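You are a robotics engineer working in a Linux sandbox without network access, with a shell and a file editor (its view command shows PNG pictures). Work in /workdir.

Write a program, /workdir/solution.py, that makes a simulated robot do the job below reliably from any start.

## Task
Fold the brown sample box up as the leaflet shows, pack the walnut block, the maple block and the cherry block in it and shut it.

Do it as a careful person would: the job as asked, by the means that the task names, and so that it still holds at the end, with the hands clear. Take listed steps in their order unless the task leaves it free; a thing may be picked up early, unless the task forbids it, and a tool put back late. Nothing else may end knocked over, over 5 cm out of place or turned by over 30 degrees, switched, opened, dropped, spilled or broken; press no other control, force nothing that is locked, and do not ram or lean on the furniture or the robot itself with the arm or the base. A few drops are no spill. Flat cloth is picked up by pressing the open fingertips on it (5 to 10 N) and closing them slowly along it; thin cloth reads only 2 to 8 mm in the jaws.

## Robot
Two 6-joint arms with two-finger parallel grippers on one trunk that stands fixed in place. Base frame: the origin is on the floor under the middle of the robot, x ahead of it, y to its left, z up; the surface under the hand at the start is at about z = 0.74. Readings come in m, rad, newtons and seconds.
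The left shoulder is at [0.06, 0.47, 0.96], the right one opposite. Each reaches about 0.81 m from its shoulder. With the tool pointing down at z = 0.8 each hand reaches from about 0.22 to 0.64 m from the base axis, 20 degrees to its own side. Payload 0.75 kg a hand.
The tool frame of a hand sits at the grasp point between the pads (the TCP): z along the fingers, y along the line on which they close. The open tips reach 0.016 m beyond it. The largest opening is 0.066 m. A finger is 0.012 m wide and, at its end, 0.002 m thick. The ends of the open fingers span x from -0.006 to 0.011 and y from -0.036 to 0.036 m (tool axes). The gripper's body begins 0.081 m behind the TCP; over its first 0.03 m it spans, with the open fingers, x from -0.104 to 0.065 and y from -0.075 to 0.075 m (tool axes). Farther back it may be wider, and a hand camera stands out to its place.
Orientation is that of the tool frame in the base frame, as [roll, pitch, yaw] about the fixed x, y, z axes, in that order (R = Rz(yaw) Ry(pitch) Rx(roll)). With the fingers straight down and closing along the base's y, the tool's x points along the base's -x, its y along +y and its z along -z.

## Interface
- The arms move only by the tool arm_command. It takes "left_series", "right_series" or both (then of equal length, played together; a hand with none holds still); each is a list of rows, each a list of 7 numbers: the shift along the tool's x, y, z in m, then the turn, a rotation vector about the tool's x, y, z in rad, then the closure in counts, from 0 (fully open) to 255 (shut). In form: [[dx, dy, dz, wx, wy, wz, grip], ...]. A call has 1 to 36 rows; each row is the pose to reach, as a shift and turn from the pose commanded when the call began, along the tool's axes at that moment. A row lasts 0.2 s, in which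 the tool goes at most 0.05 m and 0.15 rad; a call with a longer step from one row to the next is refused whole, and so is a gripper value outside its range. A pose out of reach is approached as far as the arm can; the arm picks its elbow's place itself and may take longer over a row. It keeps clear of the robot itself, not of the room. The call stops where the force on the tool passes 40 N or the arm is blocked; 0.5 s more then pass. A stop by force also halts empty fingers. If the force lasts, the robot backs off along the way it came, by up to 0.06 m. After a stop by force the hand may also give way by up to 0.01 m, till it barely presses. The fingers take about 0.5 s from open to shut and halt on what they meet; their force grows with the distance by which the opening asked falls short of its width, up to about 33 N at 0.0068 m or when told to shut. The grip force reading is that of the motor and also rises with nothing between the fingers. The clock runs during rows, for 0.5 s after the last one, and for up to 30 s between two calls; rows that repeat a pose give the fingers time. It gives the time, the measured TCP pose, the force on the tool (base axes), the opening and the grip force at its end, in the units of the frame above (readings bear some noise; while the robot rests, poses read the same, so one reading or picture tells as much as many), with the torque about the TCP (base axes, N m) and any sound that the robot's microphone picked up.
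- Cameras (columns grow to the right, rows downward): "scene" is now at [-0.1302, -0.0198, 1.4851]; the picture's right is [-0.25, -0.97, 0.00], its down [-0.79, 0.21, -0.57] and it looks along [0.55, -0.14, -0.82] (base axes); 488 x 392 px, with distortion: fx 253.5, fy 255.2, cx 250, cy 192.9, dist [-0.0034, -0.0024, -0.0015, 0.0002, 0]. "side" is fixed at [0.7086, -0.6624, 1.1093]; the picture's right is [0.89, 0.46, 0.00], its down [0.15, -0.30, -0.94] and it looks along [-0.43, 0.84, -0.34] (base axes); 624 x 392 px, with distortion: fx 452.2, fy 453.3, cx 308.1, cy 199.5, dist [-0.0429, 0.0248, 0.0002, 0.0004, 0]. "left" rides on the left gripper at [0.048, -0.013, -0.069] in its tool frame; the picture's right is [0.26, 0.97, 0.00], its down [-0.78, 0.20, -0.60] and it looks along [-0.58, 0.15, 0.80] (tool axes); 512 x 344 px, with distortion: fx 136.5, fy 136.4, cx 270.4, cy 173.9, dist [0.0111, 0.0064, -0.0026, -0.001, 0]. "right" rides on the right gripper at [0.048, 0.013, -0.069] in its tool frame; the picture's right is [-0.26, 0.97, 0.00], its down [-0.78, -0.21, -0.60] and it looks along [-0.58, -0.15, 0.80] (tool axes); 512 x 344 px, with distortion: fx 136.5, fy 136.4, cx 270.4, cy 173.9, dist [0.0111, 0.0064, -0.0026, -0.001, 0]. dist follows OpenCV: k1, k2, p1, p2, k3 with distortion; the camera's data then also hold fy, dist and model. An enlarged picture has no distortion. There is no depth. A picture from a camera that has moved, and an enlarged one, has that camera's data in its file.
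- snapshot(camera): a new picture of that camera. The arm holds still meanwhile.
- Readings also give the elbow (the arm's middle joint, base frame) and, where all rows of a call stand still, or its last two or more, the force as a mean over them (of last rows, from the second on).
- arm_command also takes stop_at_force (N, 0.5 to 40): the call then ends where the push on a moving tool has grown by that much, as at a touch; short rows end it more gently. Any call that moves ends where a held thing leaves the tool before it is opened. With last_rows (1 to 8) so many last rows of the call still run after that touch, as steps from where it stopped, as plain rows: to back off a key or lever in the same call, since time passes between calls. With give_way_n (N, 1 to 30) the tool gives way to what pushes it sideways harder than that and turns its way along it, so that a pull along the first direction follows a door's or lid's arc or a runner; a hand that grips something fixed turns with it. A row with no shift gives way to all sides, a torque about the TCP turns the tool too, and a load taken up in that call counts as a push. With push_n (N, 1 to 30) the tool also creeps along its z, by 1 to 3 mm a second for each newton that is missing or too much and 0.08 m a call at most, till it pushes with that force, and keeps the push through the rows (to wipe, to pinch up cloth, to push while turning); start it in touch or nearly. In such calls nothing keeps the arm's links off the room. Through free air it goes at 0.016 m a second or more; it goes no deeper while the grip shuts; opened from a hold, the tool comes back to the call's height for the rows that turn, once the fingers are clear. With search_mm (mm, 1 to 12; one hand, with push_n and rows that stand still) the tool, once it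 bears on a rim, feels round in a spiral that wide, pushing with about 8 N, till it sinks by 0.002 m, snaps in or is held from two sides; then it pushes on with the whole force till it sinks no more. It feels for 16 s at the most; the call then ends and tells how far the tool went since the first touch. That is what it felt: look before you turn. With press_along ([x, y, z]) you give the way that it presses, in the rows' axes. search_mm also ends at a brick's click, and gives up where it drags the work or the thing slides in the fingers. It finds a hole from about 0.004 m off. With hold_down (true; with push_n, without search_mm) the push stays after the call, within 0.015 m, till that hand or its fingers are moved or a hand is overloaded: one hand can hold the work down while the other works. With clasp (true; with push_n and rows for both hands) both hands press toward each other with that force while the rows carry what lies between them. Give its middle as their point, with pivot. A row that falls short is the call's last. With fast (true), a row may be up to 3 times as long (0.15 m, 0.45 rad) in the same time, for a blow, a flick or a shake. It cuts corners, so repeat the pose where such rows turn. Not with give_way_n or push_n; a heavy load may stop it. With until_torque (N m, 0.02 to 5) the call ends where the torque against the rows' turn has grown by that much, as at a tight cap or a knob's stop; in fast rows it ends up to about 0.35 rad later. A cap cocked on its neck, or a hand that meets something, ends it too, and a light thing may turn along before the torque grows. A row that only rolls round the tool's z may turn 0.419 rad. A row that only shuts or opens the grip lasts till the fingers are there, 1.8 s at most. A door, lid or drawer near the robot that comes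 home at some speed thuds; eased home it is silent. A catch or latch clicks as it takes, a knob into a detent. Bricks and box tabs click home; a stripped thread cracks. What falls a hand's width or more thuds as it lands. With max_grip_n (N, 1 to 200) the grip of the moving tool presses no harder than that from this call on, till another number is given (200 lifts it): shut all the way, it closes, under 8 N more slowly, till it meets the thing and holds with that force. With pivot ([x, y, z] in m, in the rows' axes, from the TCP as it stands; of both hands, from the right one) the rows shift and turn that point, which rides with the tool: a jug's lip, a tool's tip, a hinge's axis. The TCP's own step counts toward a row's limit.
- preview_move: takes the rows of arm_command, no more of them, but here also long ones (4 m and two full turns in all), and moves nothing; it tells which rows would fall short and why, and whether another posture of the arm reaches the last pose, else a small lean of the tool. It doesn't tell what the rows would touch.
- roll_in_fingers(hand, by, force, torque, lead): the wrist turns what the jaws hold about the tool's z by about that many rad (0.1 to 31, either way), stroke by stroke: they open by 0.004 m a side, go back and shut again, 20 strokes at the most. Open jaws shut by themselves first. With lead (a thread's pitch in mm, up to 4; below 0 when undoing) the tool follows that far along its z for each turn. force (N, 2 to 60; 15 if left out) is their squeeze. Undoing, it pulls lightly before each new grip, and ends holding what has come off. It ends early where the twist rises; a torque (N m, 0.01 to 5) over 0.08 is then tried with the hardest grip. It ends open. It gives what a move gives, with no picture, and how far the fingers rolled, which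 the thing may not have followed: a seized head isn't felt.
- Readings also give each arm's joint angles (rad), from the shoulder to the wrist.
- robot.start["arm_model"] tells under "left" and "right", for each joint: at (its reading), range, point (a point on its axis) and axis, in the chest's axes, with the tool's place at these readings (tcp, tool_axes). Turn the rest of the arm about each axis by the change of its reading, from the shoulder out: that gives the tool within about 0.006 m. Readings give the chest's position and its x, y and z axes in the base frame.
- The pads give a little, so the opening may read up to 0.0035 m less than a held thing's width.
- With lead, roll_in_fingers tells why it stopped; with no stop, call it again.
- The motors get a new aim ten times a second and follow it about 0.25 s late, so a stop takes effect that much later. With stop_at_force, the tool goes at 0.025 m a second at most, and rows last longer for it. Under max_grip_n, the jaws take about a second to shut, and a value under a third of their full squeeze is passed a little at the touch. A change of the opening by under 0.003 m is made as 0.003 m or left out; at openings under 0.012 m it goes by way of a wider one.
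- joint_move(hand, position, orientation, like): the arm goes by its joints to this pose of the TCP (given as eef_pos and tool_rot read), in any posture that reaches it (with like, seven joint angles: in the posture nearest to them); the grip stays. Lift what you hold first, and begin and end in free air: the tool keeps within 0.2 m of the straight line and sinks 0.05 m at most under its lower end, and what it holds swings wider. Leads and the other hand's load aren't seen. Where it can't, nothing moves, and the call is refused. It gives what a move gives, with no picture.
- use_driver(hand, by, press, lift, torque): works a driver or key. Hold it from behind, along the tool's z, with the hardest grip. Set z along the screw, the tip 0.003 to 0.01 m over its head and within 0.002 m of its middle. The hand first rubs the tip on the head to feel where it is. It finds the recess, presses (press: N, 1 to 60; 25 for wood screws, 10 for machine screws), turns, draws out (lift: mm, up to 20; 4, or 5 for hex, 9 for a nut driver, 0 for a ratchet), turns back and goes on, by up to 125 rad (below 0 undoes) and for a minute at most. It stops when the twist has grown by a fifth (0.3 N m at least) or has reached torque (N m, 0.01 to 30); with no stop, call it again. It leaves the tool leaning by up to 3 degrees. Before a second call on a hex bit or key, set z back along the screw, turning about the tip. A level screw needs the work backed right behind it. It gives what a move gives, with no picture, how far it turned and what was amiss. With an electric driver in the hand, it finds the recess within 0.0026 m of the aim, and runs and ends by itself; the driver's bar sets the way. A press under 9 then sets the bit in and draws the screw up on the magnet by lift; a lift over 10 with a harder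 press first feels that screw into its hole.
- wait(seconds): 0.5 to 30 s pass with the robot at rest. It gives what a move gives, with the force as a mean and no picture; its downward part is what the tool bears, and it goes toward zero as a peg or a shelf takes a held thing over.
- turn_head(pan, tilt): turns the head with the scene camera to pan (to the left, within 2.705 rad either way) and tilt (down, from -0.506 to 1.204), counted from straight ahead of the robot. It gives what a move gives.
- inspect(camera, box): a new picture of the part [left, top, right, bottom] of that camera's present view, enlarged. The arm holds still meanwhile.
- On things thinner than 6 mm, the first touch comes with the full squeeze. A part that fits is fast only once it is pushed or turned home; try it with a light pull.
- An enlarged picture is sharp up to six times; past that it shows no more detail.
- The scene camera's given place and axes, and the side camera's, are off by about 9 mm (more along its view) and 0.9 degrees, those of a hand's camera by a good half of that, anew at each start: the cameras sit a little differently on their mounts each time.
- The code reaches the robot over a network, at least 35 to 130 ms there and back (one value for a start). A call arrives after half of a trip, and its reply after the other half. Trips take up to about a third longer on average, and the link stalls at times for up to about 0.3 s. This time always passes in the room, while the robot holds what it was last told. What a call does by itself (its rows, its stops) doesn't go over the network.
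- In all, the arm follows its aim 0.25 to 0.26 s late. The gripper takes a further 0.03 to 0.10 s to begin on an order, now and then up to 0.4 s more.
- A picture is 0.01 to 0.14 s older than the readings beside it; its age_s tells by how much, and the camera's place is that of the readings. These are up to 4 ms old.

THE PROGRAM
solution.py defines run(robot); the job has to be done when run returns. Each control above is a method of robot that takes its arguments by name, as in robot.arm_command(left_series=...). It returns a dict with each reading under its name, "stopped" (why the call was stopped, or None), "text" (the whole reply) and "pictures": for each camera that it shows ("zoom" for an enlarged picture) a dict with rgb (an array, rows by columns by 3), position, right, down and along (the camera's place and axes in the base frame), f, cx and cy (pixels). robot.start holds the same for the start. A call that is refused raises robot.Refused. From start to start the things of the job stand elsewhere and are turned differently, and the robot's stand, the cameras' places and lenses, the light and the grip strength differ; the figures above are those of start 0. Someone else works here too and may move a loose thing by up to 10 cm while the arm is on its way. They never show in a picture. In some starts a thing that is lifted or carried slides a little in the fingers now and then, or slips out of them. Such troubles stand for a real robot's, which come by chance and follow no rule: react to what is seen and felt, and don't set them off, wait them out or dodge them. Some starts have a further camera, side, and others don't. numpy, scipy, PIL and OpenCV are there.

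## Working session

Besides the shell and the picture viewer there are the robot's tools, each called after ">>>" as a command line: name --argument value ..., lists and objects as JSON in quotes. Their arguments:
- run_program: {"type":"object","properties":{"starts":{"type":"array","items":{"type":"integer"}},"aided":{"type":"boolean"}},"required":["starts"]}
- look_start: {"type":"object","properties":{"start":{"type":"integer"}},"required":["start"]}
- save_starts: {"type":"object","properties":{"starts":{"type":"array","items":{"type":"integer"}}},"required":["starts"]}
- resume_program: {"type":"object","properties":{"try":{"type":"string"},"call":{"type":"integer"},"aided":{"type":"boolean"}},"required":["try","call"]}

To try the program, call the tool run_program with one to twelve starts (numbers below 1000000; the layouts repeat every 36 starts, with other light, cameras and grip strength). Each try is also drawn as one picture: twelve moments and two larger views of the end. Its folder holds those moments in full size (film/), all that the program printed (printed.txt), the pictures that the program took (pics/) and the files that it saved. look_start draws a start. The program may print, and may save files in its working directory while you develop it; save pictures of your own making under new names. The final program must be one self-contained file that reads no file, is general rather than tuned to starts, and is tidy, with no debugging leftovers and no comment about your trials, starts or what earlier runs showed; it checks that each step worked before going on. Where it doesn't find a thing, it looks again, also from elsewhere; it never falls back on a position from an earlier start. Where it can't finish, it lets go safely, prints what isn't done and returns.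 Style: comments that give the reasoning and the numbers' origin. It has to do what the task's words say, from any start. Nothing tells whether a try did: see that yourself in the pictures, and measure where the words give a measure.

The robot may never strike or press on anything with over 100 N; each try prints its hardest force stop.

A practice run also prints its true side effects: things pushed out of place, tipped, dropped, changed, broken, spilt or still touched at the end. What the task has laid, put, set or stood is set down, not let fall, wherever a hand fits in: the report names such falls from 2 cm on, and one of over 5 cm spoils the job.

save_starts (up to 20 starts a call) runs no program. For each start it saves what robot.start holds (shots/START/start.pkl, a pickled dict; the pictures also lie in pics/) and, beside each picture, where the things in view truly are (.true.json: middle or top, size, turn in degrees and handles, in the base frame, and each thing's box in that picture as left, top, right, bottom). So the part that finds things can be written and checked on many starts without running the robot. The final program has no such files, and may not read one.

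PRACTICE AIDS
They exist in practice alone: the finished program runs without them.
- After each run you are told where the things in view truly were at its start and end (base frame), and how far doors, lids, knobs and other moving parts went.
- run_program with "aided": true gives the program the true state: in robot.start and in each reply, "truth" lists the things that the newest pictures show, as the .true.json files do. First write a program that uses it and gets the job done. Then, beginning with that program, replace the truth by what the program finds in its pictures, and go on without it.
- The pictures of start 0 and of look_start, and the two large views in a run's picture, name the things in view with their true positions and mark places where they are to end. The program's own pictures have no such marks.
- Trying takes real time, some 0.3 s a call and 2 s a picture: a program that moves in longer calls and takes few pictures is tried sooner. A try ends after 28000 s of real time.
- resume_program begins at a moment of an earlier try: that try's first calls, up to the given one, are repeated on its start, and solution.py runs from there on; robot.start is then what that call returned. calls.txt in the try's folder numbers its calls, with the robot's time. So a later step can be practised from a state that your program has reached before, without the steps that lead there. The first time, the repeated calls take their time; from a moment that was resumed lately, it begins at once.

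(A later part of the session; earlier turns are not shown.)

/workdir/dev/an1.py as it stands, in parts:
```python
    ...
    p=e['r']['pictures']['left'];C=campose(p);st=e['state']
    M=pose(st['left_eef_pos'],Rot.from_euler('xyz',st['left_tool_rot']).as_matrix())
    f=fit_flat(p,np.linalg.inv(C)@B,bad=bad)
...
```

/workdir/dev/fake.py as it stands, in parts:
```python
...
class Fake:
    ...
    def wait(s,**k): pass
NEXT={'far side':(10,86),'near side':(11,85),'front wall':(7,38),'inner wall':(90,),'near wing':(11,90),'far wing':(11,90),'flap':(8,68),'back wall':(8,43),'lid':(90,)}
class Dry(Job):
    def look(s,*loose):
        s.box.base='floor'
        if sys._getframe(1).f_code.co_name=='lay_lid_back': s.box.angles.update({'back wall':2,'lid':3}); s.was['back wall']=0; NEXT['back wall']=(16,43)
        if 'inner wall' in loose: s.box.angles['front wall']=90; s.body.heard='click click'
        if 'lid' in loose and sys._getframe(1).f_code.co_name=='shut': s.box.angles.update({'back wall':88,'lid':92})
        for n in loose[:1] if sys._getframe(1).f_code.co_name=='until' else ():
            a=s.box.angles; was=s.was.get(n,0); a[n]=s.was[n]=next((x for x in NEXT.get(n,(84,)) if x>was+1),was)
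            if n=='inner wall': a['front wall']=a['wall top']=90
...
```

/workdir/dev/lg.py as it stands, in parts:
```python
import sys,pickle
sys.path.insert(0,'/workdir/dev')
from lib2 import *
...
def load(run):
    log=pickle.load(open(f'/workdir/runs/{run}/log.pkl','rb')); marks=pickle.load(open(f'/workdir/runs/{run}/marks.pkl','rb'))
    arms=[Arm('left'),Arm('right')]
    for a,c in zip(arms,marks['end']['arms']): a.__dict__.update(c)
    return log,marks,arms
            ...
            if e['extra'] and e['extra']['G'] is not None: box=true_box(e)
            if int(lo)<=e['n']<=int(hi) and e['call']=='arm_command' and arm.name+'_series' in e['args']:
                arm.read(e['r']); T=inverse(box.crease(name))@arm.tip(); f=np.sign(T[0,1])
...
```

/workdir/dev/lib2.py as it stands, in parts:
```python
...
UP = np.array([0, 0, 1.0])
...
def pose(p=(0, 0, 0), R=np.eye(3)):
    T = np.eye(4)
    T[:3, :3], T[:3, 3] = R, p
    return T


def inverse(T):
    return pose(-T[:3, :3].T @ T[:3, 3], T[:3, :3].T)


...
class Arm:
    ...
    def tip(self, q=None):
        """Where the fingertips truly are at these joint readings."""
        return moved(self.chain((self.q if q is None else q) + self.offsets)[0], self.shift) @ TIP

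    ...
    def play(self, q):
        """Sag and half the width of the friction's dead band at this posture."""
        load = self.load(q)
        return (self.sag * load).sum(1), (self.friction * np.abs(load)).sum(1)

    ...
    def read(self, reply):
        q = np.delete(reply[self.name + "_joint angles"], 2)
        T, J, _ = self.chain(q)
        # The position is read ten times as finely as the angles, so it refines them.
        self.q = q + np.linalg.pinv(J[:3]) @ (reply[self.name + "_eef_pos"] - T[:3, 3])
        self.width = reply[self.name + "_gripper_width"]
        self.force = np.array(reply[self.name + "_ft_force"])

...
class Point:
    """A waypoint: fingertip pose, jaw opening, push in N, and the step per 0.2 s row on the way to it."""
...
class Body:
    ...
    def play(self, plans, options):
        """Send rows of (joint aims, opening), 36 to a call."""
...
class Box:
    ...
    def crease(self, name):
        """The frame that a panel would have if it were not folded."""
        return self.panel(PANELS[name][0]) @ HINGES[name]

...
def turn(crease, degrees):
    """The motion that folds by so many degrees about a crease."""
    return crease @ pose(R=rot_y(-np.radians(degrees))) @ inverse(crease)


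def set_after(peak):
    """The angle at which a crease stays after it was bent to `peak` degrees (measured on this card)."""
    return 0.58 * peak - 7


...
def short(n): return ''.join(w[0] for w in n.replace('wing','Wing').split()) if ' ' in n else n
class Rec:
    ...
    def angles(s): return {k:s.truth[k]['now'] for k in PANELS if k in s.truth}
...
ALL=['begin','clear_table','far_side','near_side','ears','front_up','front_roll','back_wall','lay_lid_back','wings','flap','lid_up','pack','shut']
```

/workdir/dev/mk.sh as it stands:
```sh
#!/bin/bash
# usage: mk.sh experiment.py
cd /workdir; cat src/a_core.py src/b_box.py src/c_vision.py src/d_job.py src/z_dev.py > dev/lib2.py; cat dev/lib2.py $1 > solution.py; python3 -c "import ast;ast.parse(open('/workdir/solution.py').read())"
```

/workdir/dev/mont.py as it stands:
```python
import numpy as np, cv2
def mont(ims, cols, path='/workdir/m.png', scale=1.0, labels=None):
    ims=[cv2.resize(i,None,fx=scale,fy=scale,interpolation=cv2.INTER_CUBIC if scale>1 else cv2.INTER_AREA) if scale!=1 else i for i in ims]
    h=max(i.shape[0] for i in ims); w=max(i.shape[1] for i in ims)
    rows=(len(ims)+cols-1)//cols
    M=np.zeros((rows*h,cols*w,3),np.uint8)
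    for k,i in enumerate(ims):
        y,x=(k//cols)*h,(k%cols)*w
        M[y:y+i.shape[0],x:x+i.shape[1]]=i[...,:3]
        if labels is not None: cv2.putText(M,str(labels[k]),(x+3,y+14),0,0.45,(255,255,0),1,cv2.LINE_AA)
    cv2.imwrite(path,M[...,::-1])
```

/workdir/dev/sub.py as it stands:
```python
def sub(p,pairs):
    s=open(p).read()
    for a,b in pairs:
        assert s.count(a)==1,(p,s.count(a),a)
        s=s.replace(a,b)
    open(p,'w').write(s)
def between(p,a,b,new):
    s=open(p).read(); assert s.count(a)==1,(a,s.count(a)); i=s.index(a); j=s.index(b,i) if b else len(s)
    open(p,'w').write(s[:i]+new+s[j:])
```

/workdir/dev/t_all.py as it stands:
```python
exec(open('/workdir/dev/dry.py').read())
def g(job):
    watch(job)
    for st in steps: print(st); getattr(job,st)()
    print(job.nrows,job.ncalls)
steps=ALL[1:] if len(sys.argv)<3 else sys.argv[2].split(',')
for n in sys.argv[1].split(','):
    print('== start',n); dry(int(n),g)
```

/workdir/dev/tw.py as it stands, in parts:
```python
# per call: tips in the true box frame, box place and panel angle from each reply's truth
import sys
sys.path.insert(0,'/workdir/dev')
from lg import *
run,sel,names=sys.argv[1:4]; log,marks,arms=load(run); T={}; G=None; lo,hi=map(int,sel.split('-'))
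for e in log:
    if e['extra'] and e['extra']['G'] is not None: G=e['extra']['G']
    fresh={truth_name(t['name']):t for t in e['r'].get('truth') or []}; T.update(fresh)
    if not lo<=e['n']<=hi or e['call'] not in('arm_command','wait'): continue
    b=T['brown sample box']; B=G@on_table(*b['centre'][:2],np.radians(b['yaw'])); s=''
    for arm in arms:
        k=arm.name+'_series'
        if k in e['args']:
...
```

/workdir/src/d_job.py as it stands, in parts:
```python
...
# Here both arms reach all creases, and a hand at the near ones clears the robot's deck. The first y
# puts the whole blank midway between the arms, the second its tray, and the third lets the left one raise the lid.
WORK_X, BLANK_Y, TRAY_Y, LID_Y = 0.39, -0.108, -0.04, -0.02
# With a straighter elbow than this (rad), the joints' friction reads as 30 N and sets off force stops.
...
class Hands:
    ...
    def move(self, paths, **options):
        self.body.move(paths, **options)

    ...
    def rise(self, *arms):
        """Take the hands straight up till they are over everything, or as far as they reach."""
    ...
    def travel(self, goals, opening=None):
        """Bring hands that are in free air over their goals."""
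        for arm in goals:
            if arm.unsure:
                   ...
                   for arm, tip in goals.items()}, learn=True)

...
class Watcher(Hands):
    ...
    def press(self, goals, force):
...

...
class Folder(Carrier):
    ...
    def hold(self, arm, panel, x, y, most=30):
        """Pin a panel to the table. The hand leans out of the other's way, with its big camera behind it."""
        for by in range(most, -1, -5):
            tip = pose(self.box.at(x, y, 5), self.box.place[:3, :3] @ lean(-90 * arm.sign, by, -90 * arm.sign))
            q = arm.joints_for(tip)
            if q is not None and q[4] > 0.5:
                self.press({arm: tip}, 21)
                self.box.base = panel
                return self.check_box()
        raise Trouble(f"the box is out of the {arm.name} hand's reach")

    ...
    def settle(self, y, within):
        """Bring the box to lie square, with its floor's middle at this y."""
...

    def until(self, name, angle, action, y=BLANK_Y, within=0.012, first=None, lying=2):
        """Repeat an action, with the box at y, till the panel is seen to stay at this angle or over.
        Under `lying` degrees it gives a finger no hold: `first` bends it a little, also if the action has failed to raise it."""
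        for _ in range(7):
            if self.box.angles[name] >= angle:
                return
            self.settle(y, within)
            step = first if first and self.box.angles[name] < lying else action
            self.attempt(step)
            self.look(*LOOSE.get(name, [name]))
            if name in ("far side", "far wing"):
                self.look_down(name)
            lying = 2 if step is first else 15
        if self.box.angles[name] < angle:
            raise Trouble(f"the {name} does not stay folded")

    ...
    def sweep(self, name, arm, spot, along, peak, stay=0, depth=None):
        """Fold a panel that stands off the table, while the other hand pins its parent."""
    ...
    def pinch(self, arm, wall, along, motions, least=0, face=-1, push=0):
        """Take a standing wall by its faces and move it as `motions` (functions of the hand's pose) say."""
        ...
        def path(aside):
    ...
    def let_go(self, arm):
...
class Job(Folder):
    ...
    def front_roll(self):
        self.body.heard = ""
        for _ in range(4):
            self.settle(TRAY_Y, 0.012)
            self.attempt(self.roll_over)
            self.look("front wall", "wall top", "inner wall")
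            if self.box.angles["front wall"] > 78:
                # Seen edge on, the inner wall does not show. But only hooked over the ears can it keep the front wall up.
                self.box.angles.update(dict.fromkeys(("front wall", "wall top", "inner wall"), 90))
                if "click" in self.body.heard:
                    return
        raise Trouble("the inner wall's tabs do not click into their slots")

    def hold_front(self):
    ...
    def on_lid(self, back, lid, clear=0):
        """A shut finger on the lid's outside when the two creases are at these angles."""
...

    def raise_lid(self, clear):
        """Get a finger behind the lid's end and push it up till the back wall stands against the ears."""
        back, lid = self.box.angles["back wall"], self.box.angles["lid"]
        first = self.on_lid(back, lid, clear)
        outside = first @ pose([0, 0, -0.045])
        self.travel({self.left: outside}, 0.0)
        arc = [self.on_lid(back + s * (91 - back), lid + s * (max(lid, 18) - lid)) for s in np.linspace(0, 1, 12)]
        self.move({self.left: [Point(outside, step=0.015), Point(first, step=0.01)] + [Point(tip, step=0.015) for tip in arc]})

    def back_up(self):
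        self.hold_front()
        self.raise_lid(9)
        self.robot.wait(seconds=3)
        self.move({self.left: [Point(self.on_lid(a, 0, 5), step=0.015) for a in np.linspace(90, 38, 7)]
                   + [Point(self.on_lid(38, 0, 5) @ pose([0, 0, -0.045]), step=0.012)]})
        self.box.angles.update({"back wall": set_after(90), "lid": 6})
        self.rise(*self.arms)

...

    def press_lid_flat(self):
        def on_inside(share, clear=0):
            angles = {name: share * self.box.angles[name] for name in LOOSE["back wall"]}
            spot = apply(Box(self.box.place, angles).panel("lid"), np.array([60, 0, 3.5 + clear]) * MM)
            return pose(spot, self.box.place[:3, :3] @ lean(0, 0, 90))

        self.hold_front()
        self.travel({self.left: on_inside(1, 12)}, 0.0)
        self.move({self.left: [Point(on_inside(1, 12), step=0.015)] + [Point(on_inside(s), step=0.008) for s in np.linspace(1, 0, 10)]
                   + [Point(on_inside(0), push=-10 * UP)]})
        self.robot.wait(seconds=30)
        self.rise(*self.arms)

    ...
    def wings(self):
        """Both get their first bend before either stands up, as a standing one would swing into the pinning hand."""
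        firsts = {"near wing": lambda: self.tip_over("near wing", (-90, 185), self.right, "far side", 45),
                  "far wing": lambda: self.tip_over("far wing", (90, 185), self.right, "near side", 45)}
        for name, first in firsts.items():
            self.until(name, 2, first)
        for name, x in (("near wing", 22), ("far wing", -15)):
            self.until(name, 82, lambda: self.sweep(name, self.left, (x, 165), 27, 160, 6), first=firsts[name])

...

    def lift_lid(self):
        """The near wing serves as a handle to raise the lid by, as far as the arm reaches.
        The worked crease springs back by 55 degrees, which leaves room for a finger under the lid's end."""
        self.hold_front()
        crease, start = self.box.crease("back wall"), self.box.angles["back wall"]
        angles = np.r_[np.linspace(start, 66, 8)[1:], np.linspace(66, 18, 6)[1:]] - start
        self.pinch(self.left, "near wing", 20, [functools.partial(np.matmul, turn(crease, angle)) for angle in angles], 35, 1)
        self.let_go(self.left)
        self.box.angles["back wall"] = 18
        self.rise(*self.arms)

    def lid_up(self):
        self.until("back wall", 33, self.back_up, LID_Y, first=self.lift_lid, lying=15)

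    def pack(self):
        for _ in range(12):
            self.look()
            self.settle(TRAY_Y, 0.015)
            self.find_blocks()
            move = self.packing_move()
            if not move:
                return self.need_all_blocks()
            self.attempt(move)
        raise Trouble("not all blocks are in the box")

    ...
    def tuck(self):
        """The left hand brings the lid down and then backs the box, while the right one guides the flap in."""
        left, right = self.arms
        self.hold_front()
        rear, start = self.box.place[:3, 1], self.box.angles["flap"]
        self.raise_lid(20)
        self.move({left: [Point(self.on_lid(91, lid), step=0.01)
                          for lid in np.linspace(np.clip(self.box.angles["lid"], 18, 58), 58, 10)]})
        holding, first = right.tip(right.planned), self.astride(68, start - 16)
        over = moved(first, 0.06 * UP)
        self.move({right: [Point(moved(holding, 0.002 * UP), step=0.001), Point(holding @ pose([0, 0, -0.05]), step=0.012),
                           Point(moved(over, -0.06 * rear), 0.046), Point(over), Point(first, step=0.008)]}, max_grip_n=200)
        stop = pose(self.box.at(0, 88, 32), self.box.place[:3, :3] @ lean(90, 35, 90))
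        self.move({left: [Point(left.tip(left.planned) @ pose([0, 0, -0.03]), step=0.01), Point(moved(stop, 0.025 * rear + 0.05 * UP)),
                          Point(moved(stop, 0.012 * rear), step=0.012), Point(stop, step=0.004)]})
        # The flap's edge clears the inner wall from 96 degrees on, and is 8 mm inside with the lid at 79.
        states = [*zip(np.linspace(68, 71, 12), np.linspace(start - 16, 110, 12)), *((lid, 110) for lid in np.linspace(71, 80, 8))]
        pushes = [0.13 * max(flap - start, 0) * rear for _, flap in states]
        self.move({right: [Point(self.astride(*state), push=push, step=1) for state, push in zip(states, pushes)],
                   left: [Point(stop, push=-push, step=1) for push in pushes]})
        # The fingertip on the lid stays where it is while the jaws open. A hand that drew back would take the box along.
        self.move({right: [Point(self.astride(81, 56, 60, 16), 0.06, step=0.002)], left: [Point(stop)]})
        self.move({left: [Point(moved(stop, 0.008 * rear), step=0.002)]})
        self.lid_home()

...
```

View /workdir/runs/058_start46/film.png

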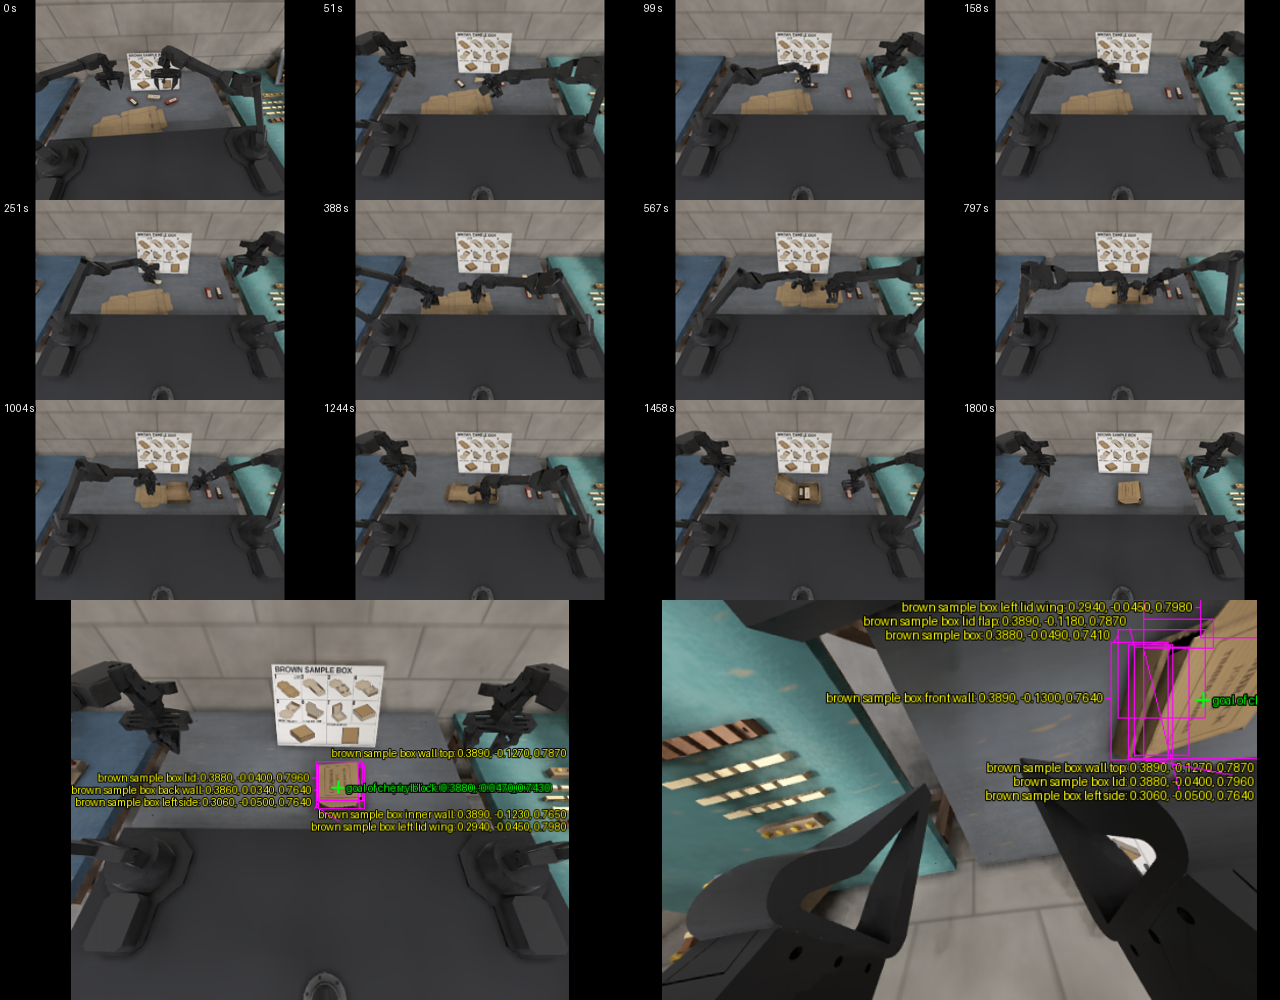

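```bash
cd /workdir && python3 dev/tw.py 058_start46 619-665 "back wall,lid,near wing" | cut -c1-110 | grep -v " r[0-9]* \[.* r[0-9]" | awk 'NR<=9 || NR>30'; for r in runs/058*; do echo $r $(sed -n '/== lid_up/,/== pack/p' $r/out.txt | grep -o "bw=[-0-9/]* lid=[-0-9/]*"); done; python3 dev/tw.py 058_start38 397-416 "back wall,lid,near wing" | cut -c1-150; python3 dev/tw.py 058_start43 410-415 "back wall,lid,near wing" | cut -c1-150; grep "^G" runs/058*/out.txt
```

```text
619 [0.389, -0.021] 0.0 t0 bw-1 lid?2 nW?86  r10 [ -3 -78  91] w0 F[-10  -9   4] 
621 [0.389, -0.021] 0.0 t0 bw0 lid?2 nW?86  r5 [ -6 -77  48] w0 F[-2 -3 24] 
623 [0.389, -0.021] 0.0 t0 bw?0 lid2 nW86  l15 [-76 229  91] w34 F[3 0 7] 
624 [0.389, -0.021] 0.0 t0 bw?0 lid2 nW86  l6 [-76 229  21] w34 F[-4  4  7] 
625 [0.389, -0.021] 0.0 t0 bw?0 lid2 nW86  l5 [-75 230  20] w2 F[-3  4  4] 
626 [0.389, -0.021] 0.0 t0 bw?0 lid2 nW86  l36 [-76 217  66] w2 F[ 7 -8 -5] 
627 [0.39, -0.021] 0.0 t0 bw?0 lid3 nW86  l7 [-80 227  99] w34 F[ -1  -1 -12] 
628 [0.39, -0.021] 0.0 t0 bw?0 lid3 nW86  l6 [-79 227 148] w34 F[ 0 -0 -9] r6 [ -2 -75  93] w0 F[-3 -1 -9] 
629 [0.39, -0.021] 0.0 t0 bw0 lid3 nW86  l15 [-70 420 260] w34 F[ 1 -2 -7] r15 [ -72 -381  258] w0 F[13  4  2]
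660 [0.392, -0.024] -1.0 t0 bw?3 lid17 nW86  l35 [ -2  44 176] w0 F[-10  11   2] 
661 [0.392, -0.024] -1.0 t0 bw?3 lid17 nW86  
662 [0.392, -0.024] -1.0 t0 bw?3 lid5 nW86  l20 [ -3 269 129] w0 F[10 -4 -8] 
663 [0.392, -0.023] -1.0 t0 bw?3 lid5 nW?86  l9 [ -2 269 229] w0 F[ 1 -1 -9] r9 [ -2 -74  92] w0 F[-2 -2 -9] 
664 [0.392, -0.023] -1.0 t0 bw41 lid5 nW86  l16 [-78 420 260] w0 F[ 4 -0 -7] r16 [ -67 -378  258] w0 F[12  4  
runs/058_start36 bw=-1/-0 lid=5/4 bw=2/3 lid=5/5 bw=3/5 lid=6/5 bw=41/42 lid=7/6
runs/058_start37 bw=7/7 lid=6/5 bw=42/42 lid=7/7
runs/058_start38 bw=3/2 lid=3/4 bw=42/42 lid=5/6
runs/058_start40 bw=7/7 lid=5/5 bw=42/42 lid=6/7
runs/058_start43 bw=5/6 lid=5/5 bw=42/42 lid=7/6
runs/058_start44 bw=7/8 lid=6/5 bw=42/42 lid=7/7
runs/058_start46 bw=-0/0 lid=4/3 bw=-0/0 lid=3/3 bw=2/3 lid=3/4 bw=40/41 lid=7/5
runs/058_start47 bw=2/3 lid=5/4 bw=42/42 lid=6/6
398 [0.392, -0.105] 0.0 t4 bw2 lid2 nW-0  r15 [ 82  55 102] w35 F[-21 -20  -1] 
399 [0.392, -0.105] 0.0 t4 bw2 lid2 nW-0  r7 [80 54 26] w35 F[6 5 6] 
400 [0.391, -0.106] 0.0 t3 bw2 lid2 nW0  r5 [82 53 23] w2 F[-4 -4  3] 
401 [0.388, -0.106] 0.0 t12 bw-3 lid6 nW10  r22 [77 52 58] w2 F[-16 -17   0] stopped in row 6 (left hand): the force 
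402 [0.388, -0.106] 0.0 t12 bw-3 lid6 nW9  l4 [-91 186   6] w12 F[-5  4 -5] 
403 [0.388, -0.107] 0.0 t12 bw1 lid4 nW1  l8 [-87 194  46] w66 F[  9 -13  -9] 
404 [0.389, -0.107] 0.0 t12 bw1 lid4 nW1  l7 [-88 195 111] w66 F[ -2   1 -10] 
405 [0.389, -0.108] -1.0 t0 bw3 lid3 nW1  r4 [81 58 64] w14 F[-15 -15   0] 
406 [0.389, -0.108] -1.0 t0 bw3 lid3 nW1  r8 [73 55 99] w66 F[16 16 -4] 
407 [0.389, -0.108] -1.0 t0 bw3 lid3 nW1  r3 [ 72  55 110] w66 F[-1 -3 -9] 
410 [0.389, -0.108] -1.0 t0 bw?3 lid3 nW1  l17 [-82 509 259] w66 F[13 -4  2] r17 [ -60 -291  259] w66 F[13  5  3] 
412 [0.389, -0.108] -1.0 t0 bw3 lid3 nW1  l15 [ 89 186  91] w0 F[-17  12   2] 
414 [0.389, -0.108] -1.0 t4 bw3 lid1 nW1  l9 [ 88 185   5] w0 F[-6  3 -0] stopped in row 9 (left hand): the force 
415 [0.388, -0.107] -2.0 t4 bw3 lid1 nW1  l4 [ 86 186   5] w12 F[-5  2 -7] 
416 [0.388, -0.105] -3.0 t0 bw3 lid3 nW1  l7 [ 86 198  48] w66 F[ 18 -14  -7] 
411 [0.385, -0.109] 0.0 t0 bw?4 lid3 nW8  l15 [-66 508 262] w66 F[11 -4  1] 
412 [0.385, -0.109] 0.0 t0 bw4 lid3 nW8  r16 [ 23 166  90] w0 F[-10 -15   3] 
414 [0.386, -0.108] 0.0 t5 bw4 lid1 nW8  r9 [ 19 166   5] w10 F[ 9 11  0] stopped in row 9 (right hand): the force
415 [0.386, -0.108] -1.0 t4 bw4 lid1 nW8  r4 [ 17 167   6] w22 F[-3 -4 -8] 
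runs/058_start36/out.txt:G [-0.504 -3.266  0.     0.     0.    -4.039]
runs/058_start37/out.txt:G [ 8.197  0.74   0.     0.     0.    -0.35 ]
runs/058_start38/out.txt:G [ -0.179   0.301   0.      0.      0.    -10.887]
runs/058_start40/out.txt:G [2.651 5.851 0.    0.    0.    2.167]
runs/058_start43/out.txt:G [ 4.566 -2.4    0.     0.     0.     7.446]
runs/058_start44/out.txt:G [ 3.911 -4.699  0.     0.     0.    -2.944]
runs/058_start46/out.txt:G [ 0.742 -0.174  0.     0.     0.     4.528]
runs/058_start47/out.txt:G [-3.716 -0.661  0.     0.     0.     5.802]
```

```bash
cd /workdir && cat > /tmp/f.py <<'E'
import sys; sys.path.insert(0,'/workdir/dev')
from lg import *
import glob
for r in sorted(glob.glob('/workdir/runs/058*')):
    log,marks,arms=load(os.path.basename(r)); R={}
    for e in log:
        if e['call']=='arm_command':
            for a in ('left','right'):
                f=np.array(e['r'][a+'_ft_force']); R.setdefault(e['tag'],[]).append((np.linalg.norm(f),e['n'],a[0]))
    print(r[-2:],' '.join('%s %.0f%s%d'%(short(k.replace('_',' ')),max(v)[0],max(v)[2],max(v)[1]) for k,v in R.items()),(arms[0].friction[:3,0]*1e3).round(0))
log,marks,arms=load('058_start38')
for e in log:
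    if e['call']=='arm_command' and (e['n'] in range(394,402) or e['n'] in range(412,415) or e['n'] in range(422,450) or e['n'] in range(540,543)):
        print(e['n'],{k[0]:len(v) for k,v in e['args'].items() if 'series' in k},e['r']['left_ft_force'],e['r']['left_eef_pos'][2],np.round(e['r']['left_joint angles'][3],2),e['r']['time'],(e['r']['stopped'] or '')[:20])
E
python3 /tmp/f.py
```

```text
36 begin 19r36 ct 28r99 fs 28l157 ns 29l175 ears 23l235 fu 32r273 fr 34l297 bw 28l328 llb 26l352 wings 34l360 flap 31r458 lu 27r505 pack 28r545 shut 24r598 [ 5. 13.  8.]
37 begin 19r36 ct 31l88 fs 38l143 ns 32r178 ears 25l221 fu 28l269 fr 28l287 bw 33l312 llb 31l338 wings 35r392 flap 30l410 lu 23r453 pack 32r483 shut 25r536 [ 4. 12.  9.]
38 begin 20l19 ct 34l126 fs 34r188 ns 35r228 ears 28l271 fu 36l319 fr 35l335 bw 31l365 llb 24r386 wings 38r524 flap 34l552 lu 24r590 pack 35r620 shut 25r669 [ 3. 13.  9.]
40 begin 19l19 ct 30l106 fs 33l154 ns 34l193 ears 25l253 fu 28r300 fr 27r330 bw 28l356 llb 27l379 wings 33l399 flap 34r472 lu 25r503 pack 30r533 shut 22r584 [ 3. 12.  9.]
43 begin 18l19 ct 30l123 fs 26r167 ns 30r219 ears 25l262 fu 35l310 fr 28l336 bw 26l353 llb 29l379 wings 32l401 flap 30l482 lu 26r519 pack 30r555 shut 24r608 [ 3. 12.  7.]
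44 begin 19l19 ct 36l117 fs 30l177 ns 32l207 ears 28l255 fu 37l303 fr 30l319 bw 35l346 llb 32l372 wings 32r426 flap 35l440 lu 22r487 pack 30r577 shut 23r630 [ 3. 13. 10.]
46 begin 20r36 ct 31r82 fs 34r318 ns 31r349 ears 25l392 fu 29r428 fr 29l454 bw 26l483 llb 29l509 wings 30r544 flap 31r601 lu 26r660 pack 34r687 shut 33r812 [ 4. 11.  7.]
47 begin 19r36 ct 33r123 fs 30l154 ns 36l184 ears 26l244 fu 26l292 fr 30l306 bw 26l335 llb 21r361 wings 35r430 flap 36r465 lu 25r503 pack 33r543 shut 23r596 [ 2. 12.  7.]
394 {'l': 17} [-7.9, 12.9, 2.5] 0.8447 1.8 869.1 
396 {'l': 8} [2.6, 0.4, 36.1] 0.7582 1.84 871.6 
398 {'r': 15} [0.0, 3.5, 34.3] 0.7582 1.84 876.1 
399 {'r': 7} [-0.9, 2.8, 33.9] 0.7582 1.84 878.1 
400 {'r': 5} [0.1, 2.6, 33.3] 0.7583 1.84 880.5 
401 {'r': 22} [-0.9, 0.9, 1.9] 0.7587 1.84 882.2 stopped in row 6 (le
412 {'l': 15} [-17.3, 12.0, 2.4] 0.8431 1.23 903.2 
414 {'l': 9} [-5.5, 3.3, -0.5] 0.7571 1.23 906.2 stopped in row 9 (le
422 {'l': 15} [-18.3, 13.4, 0.8] 0.8742 1.2 921.4 
424 {'l': 15} [13.3, -4.4, 2.8] 1.0162 2.01 925.1 
425 {'r': 14} [13.8, -5.3, 2.3] 1.0157 2.01 929.2 
427 {'r': 6} [13.2, -4.8, 3.0] 1.0157 2.01 931.2 
428 {'r': 5} [13.9, -4.0, 2.2] 1.0157 2.01 933.6 
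429 {'r': 1} [13.7, -4.9, 3.3] 1.0157 2.01 934.5 
430 {'r': 7} [12.8, -4.5, 2.3] 1.0157 2.01 936.7 
431 {'r': 5} [14.4, -2.8, 3.4] 1.0157 2.01 938.3 
432 {'l': 15, 'r': 15} [12.3, -4.1, 0.3] 1.016 2.01 941.9 
434 {'l': 15} [-16.7, 13.4, 0.9] 0.8443 1.25 945.8 
436 {'l': 9} [-6.8, 4.1, -1.8] 0.7569 1.28 948.8 stopped in row 9 (le
437 {'l': 4} [1.7, -1.3, -6.2] 0.757 1.28 950.2 
438 {'l': 7} [17.1, -12.9, -8.5] 0.8009 1.33 952.2 
439 {'l': 6} [-2.5, 1.4, -10.5] 0.8572 1.3 954.0 
442 {'l': 15, 'r': 15} [13.7, -4.3, 2.8] 1.0182 2.01 959.4 
444 {'l': 15} [-16.4, 13.2, 0.7] 0.875 1.21 963.9 
446 {'l': 15} [13.9, -5.0, 3.0] 1.0172 2.01 967.7 
447 {'r': 14} [12.9, -5.5, 2.9] 1.0173 2.01 971.1 
449 {'r': 6} [13.5, -3.3, 2.0] 1.0173 2.01 973.1 
540 {'l': 15} [-11.0, 7.9, 2.7] 0.8504 1.92 1194.3 
542 {'l': 9} [0.3, -0.4, -0.3] 0.758 1.95 1197.3 stopped in row 9 (le
```

```bash
cd /workdir && cat > /tmp/f.py <<'E'
import sys; sys.path.insert(0,'/workdir/dev')
from lg import *
import glob
for r in sorted(glob.glob('/workdir/runs/058*')):
    log,marks,arms=load(os.path.basename(r)); out=[]
    for i,e in enumerate(log):
        if e['why'] and e['why'][0]=='look' and e['why'][2]=='hold' and log[i-1]['call']=='arm_command':
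            p=log[i-1]; a=[k for k in p['args'] if 'series' in k][0][:-7]
            later=[np.linalg.norm(x['r'][a+'_ft_force']) for x in log[i:i+7] if x['call']=='arm_command' and a+'_series' not in x['args']]
            out.append('%s %.0f/%.0f'%(short(e['tag'].replace('_',' '))[:2],p['r'][a+'_ft_force'][2],max(later,default=0)))
    print(r[-2:],' '.join(out))
E
python3 /tmp/f.py; python3 dev/tw.py 058_start47 395-430 "near wing" | cut -c1-130 | head -24
```

```text
36 fs 25/27 fs 24/28 ns 25/29 ns 24/28 fu 27/32 fu 24/25 fr 27/32 bw 27/28 wi 33/33 wi 26/29 wi 24/29 wi 24/30 wi 23/24 fl 24/27 fl 25/31
37 fs 24/24 fs 27/32 ns 25/24 ns 24/25 fu 24/25 fu 26/26 fr 26/28 bw 27/31 wi 33/32 wi 27/34 wi 25/35 wi 25/35 fl 25/30 fl 23/27
38 fs 25/32 fs 27/32 ns 26/24 ns 23/26 fu 30/31 fu 27/34 fr 28/35 bw 27/31 wi 36/34 wi 25/34 wi 24/28 wi 30/28 wi 24/25 wi 26/33 fl 29/32 fl 24/29
40 fs 24/29 fs 21/24 ns 26/32 ns 25/30 fu 26/28 fu 24/25 fr 25/23 bw 24/28 wi 28/27 wi 23/33 wi 22/24 wi 26/30 fl 25/28 fl 27/34
43 fs 26/26 fs 24/25 ns 25/29 ns 22/28 fu 25/27 fu 28/30 fr 25/27 bw 25/25 wi 30/31 wi 27/32 wi 27/29 wi 25/28 wi 26/26 fl 27/30 fl 25/25
44 fs 27/28 fs 26/28 ns 26/32 ns 27/32 fu 26/26 fu 28/31 fr 25/30 bw 28/34 wi 30/31 wi 28/31 wi 25/25 wi 26/32 fl 31/35 fl 25/32
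46 fs 26/26 fs 25/24 ns 23/28 ns 24/23 fu 27/28 fu 24/27 fr 24/29 bw 25/23 wi 24/25 wi 25/25 wi 23/30 wi 24/23 fl 24/25 fl 25/31
47 fs 25/25 fs 25/28 ns 28/32 ns 23/24 fu 24/25 fu 25/25 fr 27/29 bw 25/26 wi 27/28 wi 25/28 wi 22/27 wi 23/25 wi 25/35 fl 28/31 fl 26/35
396 [0.394, -0.108] 1.0 t2 nW8  r8 [ 19 165   5] w0 F[ -5 -11  22] 
398 [0.394, -0.108] 1.0 t2 nW8  l19 [-84 243 101] w66 F[-6 10  2] 
399 [0.394, -0.108] 1.0 t2 nW8  l11 [-85 244   5] w66 F[ 0 -1 18] 
400 [0.394, -0.108] 1.0 t2 nW8  l6 [-88 244   4] w59 F[-17  11  21] 
401 [0.395, -0.11] -2.0 t2 nW81  l20 [-56 242   7] w44 F[-17   7  10] 
402 [0.394, -0.11] -2.0 t2 nW78  
403 [0.393, -0.109] -3.0 t2 nW66  l5 [-69 241  25] w43 F[  9 -13  -9] 
404 [0.393, -0.109] -3.0 t2 nW43  l2 [-72 240  28] w66 F[ 10 -12  -7] 
405 [0.393, -0.109] -3.0 t2 nW42  l7 [-73 238 102] w66 F[ 1  0 -8] 
406 [0.391, -0.109] -3.0 t0 nW42  r9 [ 13 168 101] w0 F[-2 -3 -8] 
407 [0.391, -0.109] -3.0 t0 nW42  l19 [-93 504 259] w66 F[12 -5  2] r19 [ -56 -295  261] w0 F[12  4  4] 
409 [0.391, -0.109] -3.0 t0 nW42  r16 [ 18 165  90] w0 F[-15 -17   2] 
411 [0.391, -0.109] -3.0 t3 nW42  r9 [ 17 165   5] w0 F[-3 -8 23] 
413 [0.391, -0.108] -3.0 t3 nW42  l18 [-90 241 102] w66 F[-6 10  3] 
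414 [0.391, -0.108] -3.0 t3 nW42  l10 [-90 241  14] w66 F[ 2 -3  5] 
415 [0.391, -0.108] -3.0 t3 nW42  l6 [-83 242  15] w45 F[-7 10  3] 
416 [0.39, -0.108] -3.0 t3 nW166  l16 [-32 242  12] w43 F[-6  6  9] 
417 [0.39, -0.108] -3.0 t3 nW167  
418 [0.39, -0.108] -3.0 t3 nW99  l6 [-60 242  27] w43 F[ 10 -12  -7] 
419 [0.39, -0.108] -3.0 t3 nW99  l2 [-64 243  27] w66 F[ 10 -12  -7] 
420 [0.39, -0.108] -3.0 t3 nW99  l7 [-65 241 102] w66 F[ 1  0 -9] 
421 [0.39, -0.108] -3.0 t0 nW99  r9 [ 20 166 101] w0 F[-3 -4 -8] 
422 [0.39, -0.108] -3.0 t0 nW99  l18 [-91 502 260] w66 F[13 -4  2] r18 [ -56 -297  259] w0 F[12  4  4] 
424 [0.39, -0.108] -3.0 t0 nW99  r16 [-15 163  94] w0 F[-13 -16   1] 
```

```bash
cd /workdir && cat > /tmp/ed.py <<'E'
import sys; sys.path.insert(0,'/workdir/dev')
from sub import *
p='src/d_job.py'
sub(p,[('''                self.press({arm: tip}, 21)
''','''                # A millimetre's error in height makes 3 N, so the hand lands softly and then goes by its reading:
                # 20 N hold a crease 13 mm away, and 6 N are the joints' friction.
                self.press({arm: tip}, 12)
                self.move({arm: [Point(tip, push=-(12 + 26 - arm.force[2]) * UP, dwell=1)]})
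'''),
('''# puts the whole blank midway between the arms, the second its tray, and the third lets the left one raise the lid.
WORK_X, BLANK_Y, TRAY_Y, LID_Y = 0.39, -0.108, -0.04, -0.02''','''# puts the whole blank midway between the arms, the second serves the work on the box's tray.
WORK_X, BLANK_Y, TRAY_Y = 0.39, -0.108, -0.04'''),
('within=0.012, first=None, lying=2):','within=0.012, first=None):'),
('''        Under `lying` degrees it gives a finger no hold: `first` bends it a little, also if the action has failed to raise it."""
''','''        A flat panel gives a finger no hold; `first` bends it a little, and does so again if the action leaves it lying."""
        lying = 2
'''),
('''            self.until(name, 82, lambda: self.sweep(name, self.left, (x, 165), 27, 160, 6), first=firsts[name])''',
'''            # A wing that leans out at all would land on the side wall's top when the lid comes down.
            self.until(name, 92, lambda: self.sweep(name, self.left, (x, 165), 27, 162, 6), first=firsts[name])'''),
('''        self.raise_lid(20)
''','''        self.reach_behind_lid(20)
        self.raise_lid()
'''),
('''        self.hold_front()
        rear, start''','''        self.hold_front()
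        rear, start'''),
('''        for _ in range(4):
            self.settle(TRAY_Y, 0.025)
''','''        for _ in range(4):
            self.lid_up()
            self.settle(TRAY_Y, 0.025)
''')])
between(p,'    def raise_lid(','    def press_lid_flat(','''    def reach_behind_lid(self, clear):
        behind = self.on_lid(self.box.angles["back wall"], self.box.angles["lid"], clear)
        outside = behind @ pose([0, 0, -0.045])
        self.travel({self.left: outside}, 0.0)
        self.move({self.left: [Point(outside, step=0.015), Point(behind, step=0.01)]})

    def raise_lid(self):
        """Push the lid up till the back wall stands against the ears; its own crease gives by 18 degrees meanwhile."""
        back, lid = self.box.angles["back wall"], self.box.angles["lid"]
        self.move({self.left: [Point(self.on_lid(back + s * (91 - back), lid + s * (max(lid, 18) - lid)), step=0.015)
                               for s in np.linspace(0, 1, 12)]})

    def back_up(self):
        """The right hand tips the box forward for a moment, so that the left one gets under the lid's end."""
        tipped = turn(self.box.crease("front wall"), -12)
        self.pinch(self.right, "front wall", 0, [lambda tip: tipped @ tip])
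        self.box.angles["back wall"] = max(self.box.angles["back wall"], 10)
        self.reach_behind_lid(9)
        self.move({self.right: [Point(inverse(tipped) @ self.right.tip(self.right.planned), push=-8 * UP, step=0.004)]})
        self.raise_lid()
        self.robot.wait(seconds=3)
        self.move({self.left: [Point(self.on_lid(a, 0, 5), step=0.015) for a in np.linspace(90, 38, 7)]
                   + [Point(self.on_lid(38, 0, 5) @ pose([0, 0, -0.045]), step=0.012)]})
        self.box.angles.update({"back wall": set_after(90), "lid": 6})
        self.let_go(self.right)
        self.rise(*self.arms)

    def back_wall(self):
        self.until("back wall", 33, self.back_up)

''')
between(p,'    def lift_lid(','    def pack(','''    def lid_up(self):
        self.until("back wall", 33, self.back_up, TRAY_Y)

''')
E
python3 /tmp/ed.py; cat > dev/x2.py <<'E'
def one(job):
    job.settle(TRAY_Y,0.012); job.traced=('pinch','back_up','reach_behind_lid','raise_lid'); job.lid_up(); job.traced=()
def run(robot):
    if robot.start['time']>1: play(robot,[one],('053_start5','flap'))
    else: play(robot,ALL,quiet=True)
E
dev/mk.sh dev/x2.py; sed -i "s/'back wall':(8,43)/'back wall':(43,)/; s/NEXT\['back wall'\]=(16,43)/pass/" dev/fake.py; python3 dev/t_all.py 5 2>&1 | sed -n '/^back_wall/,$p'
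```

```text
back_wall
    213 hands 322 body-table 28 deck 140 q4 0.66 q2 1.86
    214 hands 294 body-table 28 deck 140 q4 0.66 q2 1.72
lay_lid_back
wings
Traceback (most recent call last):
  File "/workdir/dev/t_all.py", line 8, in <module>
    print('== start',n); dry(int(n),g)
                         ~~~^^^^^^^^^^
  File "<string>", line 46, in dry
  File "/workdir/dev/t_all.py", line 4, in g
    for st in steps: print(st); getattr(job,st)()
                                ~~~~~~~~~~~~~~~^^
  File "<string>", line 1857, in wings
  File "<string>", line 1545, in until
Trouble: the near wing does not stay folded
```

>>> resume_program --try "053_start5" --call 491 --aided true

```text
start 5: the program ran to its end; ended at 1183 s after 31 calls; force stops 0; side effects: none; picture: runs/059_start5/film.png
truly, at the start (base frame, m): brown sample box middle [0.329, 0.026, 0.741], turned 23.0 degrees; walnut block middle [0.564, 0.159, 0.749], turned -75.0 degrees; brown sample box inside top [0.328, 0.028, 0.743], turned 23.0 degrees; maple block middle [0.552, 0.032, 0.749], turned -17.0 degrees; cherry block middle [0.608, -0.079, 0.749], turned -91.0 degrees; brown sample box left front ear middle [0.276, -0.113, 0.741], turned to -0.0 degrees (shut 90.0, open 0.0); brown sample box inner wall middle [0.391, -0.117, 0.741], turned to 0.0 degrees (shut 90.0, open 0.0); brown sample box wall top middle [0.381, -0.093, 0.741], turned to -0.0 degrees (shut 90.0, open 0.0); brown sample box front wall middle [0.371, -0.069, 0.741], turned to -0.0 degrees (shut 90.0, open 0.0); brown sample box left side middle [0.234, -0.015, 0.741], turned to 0.0 degrees (shut 90.0, open 0.0); brown sample box right front ear middle [0.467, -0.03, 0.741], turned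 to -0.0 degrees (shut 90.0, open 0.0); brown sample box back wall middle [0.288, 0.122, 0.741], turned to -0.0 degrees (shut 90.0, open 0.0); brown sample box left back ear middle [0.193, 0.08, 0.741], turned to 0.0 degrees (shut 90.0, open 0.0); brown sample box lid middle [0.248, 0.213, 0.741], turned to -0.0 degrees (shut 90.0, open 0.0); brown sample box left lid wing middle [0.161, 0.178, 0.741], turned to 0.0 degrees (shut 90.0, open 0.0); brown sample box right side middle [0.425, 0.068, 0.741], turned to 0.0 degrees (shut 90.0, open 0.0)
truly, at the end (base frame, m): brown sample box middle [0.392, -0.04, 0.741], turned 0.0 degrees; walnut block middle [0.403, -0.338, 0.749], turned 1.0 degrees; brown sample box inside top [0.392, -0.038, 0.743], turned 0.0 degrees; maple block middle [0.405, -0.418, 0.749], turned 2.0 degrees; cherry block middle [0.532, -0.336, 0.749], turned 180.0 degrees; brown sample box lid flap middle [0.393, 0.175, 0.897], turned to 67.2 degrees (shut 90.0, open 0.0); brown sample box left lid wing middle [0.316, 0.119, 0.84], turned to 91.8 degrees (shut 90.0, open 0.0); brown sample box lid middle [0.393, 0.129, 0.826], turned to 5.1 degrees (shut 90.0, open 0.0); brown sample box wall top middle [0.391, -0.118, 0.787], turned to 84.7 degrees (shut 90.0, open 0.0); brown sample box right lid wing middle [0.469, 0.119, 0.84], turned to 93.7 degrees (shut 90.0, open 0.0); brown sample box front wall middle [0.391, -0.121, 0.764], turned to 89.4 degrees (shut 90.0, open 0.0); brown sample box inner wall middle [0.391, -0.114, 0.765], turned to 94.4 degrees (shut 90.0, open 0.0); brown sample box left side middle [0.311, -0.039, 0.764], turned to 91.7 degrees (shut 90.0, open 0.0); brown sample box back wall middle [0.392, 0.059, 0.756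], turned to 40.8 degrees (shut 90.0, open 0.0); brown sample box left back ear middle [0.337, 0.038, 0.763], turned to 92.3 degrees (shut 90.0, open 0.0)
truly, parts that move: brown sample box left front ear turns from 90 (shut) to 0 (open) degrees: -0 at the start, -0 to -0 on the way, -0 at the end; brown sample box inner wall turns from 90 (shut) to 0 (open) degrees: 0 at the start, 0 to 95 on the way, 94.4 at the end; brown sample box wall top turns from 90 (shut) to 0 (open) degrees: -0 at the start, -0 to 85.6 on the way, 84.7 at the end; brown sample box front wall turns from 90 (shut) to 0 (open) degrees: -0 at the start, -0 to 90 on the way, 89.4 at the end; brown sample box left side turns from 90 (shut) to 0 (open) degrees: 0 at the start, 0 to 91.7 on the way, 91.7 at the end; brown sample box right front ear turns from 90 (shut) to 0 (open) degrees: -0 at the start, -0 to -0 on the way, -0 at the end; brown sample box back wall turns from 90 (shut) to 0 (open) degrees: -0 at the start, -0 to 90.6 on the way, 40.8 at the end; brown sample box left back ear turns from 90 (shut) to 0 (open) degrees: 0 at the start, 0 to 92.3 on the way, 92.3 at the end
resumed /workdir/runs/053_start5/marks.pkl flap 0.0126
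== one
    look 500 settle  moved 4 err -1.0 -0.2 -0.5 wt=92/85 cpu 0.2
   pinch:12 504 [ -1.3 -77.7  19.9] [-1.   0.6 -1.1] w33.8 g0.0 [ 0.6 -0.9  5.4] [0.391, -0.038] y0 t0 fw=89 wt=85 iw=94 lid=2 flap?=67 fs=92 ns=92 ffe?=90 nfe?=90 fbe=92 nbe=92 fW=94 nW=92
   pinch:13 506 [ -1.6 -77.4  19.3] [-1.3  0.8 -1.7] w8.6 g21.0 [4.3 3.1 5.8] [0.39, -0.038] y0 t0 
   pinch:16 508 [  1.3 -83.7  20.2] [ 1.6 -1.  -0.9] w8.6 g21.7 [12.8 11.4 -8.2] [0.393, -0.042] y0 t12 
   reach_behind_lid:4 511 [  1.  265.4   6.6] [ 1.  -0.7  0.1] w0.0 g22.9 [-7.7  3.9  6.2] [0.393, -0.042] y0 t12 
   back_up:6 513 [ -0.1 -79.5  18.9] [ 0.2 -1.3 -2.1] w8.6 g21.5 [-11.6 -11.5   9.3] [0.392, -0.04] y-1 t0 
   raise_lid:3 515 [  1.4  40.9 173.4] [ 1.4  0.6 -0.2] w0.0 g23.2 [-9.1 10.6  1.8] [0.392, -0.04] y-1 t1 bw=91 lid=17
   back_up:9 518 [ -0.3 266.4 127.5] [-0.3 -0.1 -0.5] w0.0 g22.2 [10.5 -4.2 -7.9] [0.392, -0.04] y-1 t0 lid=5
    look 522 until  moved 2 err -0.1 0.2 -0.1 wt=92/85 bw=42/41 lid=4/5 cpu 2.0
MARK one 522 t 1183
MARK end 522 t 1183
real s 52 calls 31
```

```bash
cd /workdir && sed -i "s/'near wing':(11,90),'far wing':(11,90)/'near wing':(11,96),'far wing':(11,96)/" dev/fake.py; cat src/a_core.py src/b_box.py src/c_vision.py src/d_job.py > /tmp/final.py; python3 dev/unused.py /tmp/final.py; awk 'length>120{n++} END{print n}' /tmp/final.py; awk 'length>125{print FILENAME":"FNR": "$0}' src/[a-d]_*.py; python3 -m pyflakes /tmp/final.py 2>&1 | head
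```

```text
unused def run
unused local learn {'friction', 'sag'}
long lines [125, 395, 397, 400, 739, 762, 1034, 1834, 1901, 1904]
52
src/a_core.py:125:                      for back, half, inner, outer in ((0, 6, 0, 2), (16, 11.5, 0, 8), (56, 25, 4, 23), (73, 30, 6, 25), (97, 17, 6, 25))
src/b_box.py:26:         "front ear": ("side", (104.5, -78.3), -90, [(84.2, -136.7), (114.8, -136.7), (124.7, -116.9), (124.7, -78.3), (84.2, -78.3)]),
src/b_box.py:27:         "back ear": ("side", (104.5, 78.3), 90, [(84.2, 78.3), (124.7, 78.3), (124.7, 110.3), (114.8, 130.6), (84.2, 130.6)]),
src/b_box.py:28:         "wing": ("lid", (77, 215), 0, [(77, 133.3), (84.2, 134.4), (92.3, 139.8), (102.2, 151.5), (114.4, 172.4), (114.4, 258.4), (77, 272.4)])}
src/b_box.py:31:         panels["near " + name] = ("near " + parent if parent in far else parent, (-x, y), 180 - out, [(-a, b) for a, b in corners[::-1]])
src/c_vision.py:59:             xy = np.stack([x * k + 2 * p1 * x * y + p2 * (r2 + 2 * x * x), y * k + p1 * (r2 + 2 * y * y) + 2 * p2 * x * y], -1)
src/c_vision.py:109:             slope = np.column_stack([((view.lens(local + d) - view.lens(local)) * n).sum(1) / 1e-5 for d in 1e-5 * np.eye(3)])
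src/c_vision.py:142:     """What a camera in the same place would see if it looked straight down: on the table, a pixel is `step` wide everywhere."""
src/c_vision.py:182:     spread = np.r_[np.tile(np.r_[[0.012, 0.012, 0.015, 0.04, 0.04, 0.04], [0.006] * 3, [0.005] * 3, [0.008] * 3], 2), 0.03, 0.03, 0.1]
src/c_vision.py:205:     fit = least_squares(lambda x: np.r_[x, root @ untwist(X @ inverse(blank) @ view.told @ twist(x * spread))], np.zeros(6), method="lm")
src/c_vision.py:312:     """Refine the box's numbers. The loose panels may stand at any angle, others hardly move, and those never bent lie flat."""
src/c_vision.py:351:     odds = np.dstack([np.exp(-0.5 * (((tone - mean) / (spread, 0.04, 0.3)) ** 2).sum(-1)) for *mean, spread in TONES.values()])
src/d_job.py:16: # The blocks lie across the box, from the back to the front, which leaves the wings 17 mm. Each is lowered at the first y (mm),
src/d_job.py:20: LOOSE = {"far side": ("far side", "far front ear", "far back ear"), "near side": ("near side", "near front ear", "near back ear"),
src/d_job.py:62:         self.move({arm: [Point(moved(tip, UP * max(self.safe_height(arm) - tip[2, 3], 0)), opening, step=0.04, by_joints=True)]
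src/d_job.py:77:                     self.move({arm: [Point(tip @ pose([0, 0, -0.012]), OPEN, step=0.003), Point(tip @ pose([0, 0, -0.035]), step=0.008)]})
src/d_job.py:261:         """Hands and cameras are some degrees off their readings. The blank, whose shape is known, serves to calibrate them."""
src/d_job.py:316:         on_box = [((card > part.min(0) - 0.008) & (card < part.max(0) + 0.008)).all(1).any() for part in hand_hulls(OPEN)[2:]]
src/d_job.py:431:                 self.swing(arm, arc if last_leg else list(itertools.takewhile(lambda tip: tip[2, 3] < arc[0][2, 3] + 0.02, arc)))
src/d_job.py:766:         # The finger works down the wall's face to near its edge, for the longest lever. The tabs meet the floor at 66 degrees.
src/d_job.py:877:         self.move({self.left: [Point(on_inside(1, 12), step=0.015)] + [Point(on_inside(s), step=0.008) for s in np.linspace(1, 0, 10)]
src/d_job.py:944:         self.move({left: [Point(left.tip(left.planned) @ pose([0, 0, -0.03]), step=0.01), Point(moved(stop, 0.025 * rear + 0.05 * UP)),
src/d_job.py:947:         states = [*zip(np.linspace(68, 71, 12), np.linspace(start - 16, 110, 12)), *((lid, 110) for lid in np.linspace(71, 80, 8))]
src/d_job.py:958:         # The hand leans so that the inner fingertip is at the shut lid's 48 mm while the outer one still clears the front wall.
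src/d_job.py:984:              ("back wall", job.back_wall), ("laying the lid back", job.lay_lid_back), ("wings", job.wings), ("flap", job.flap),
python3.13: No module named pyflakes
```

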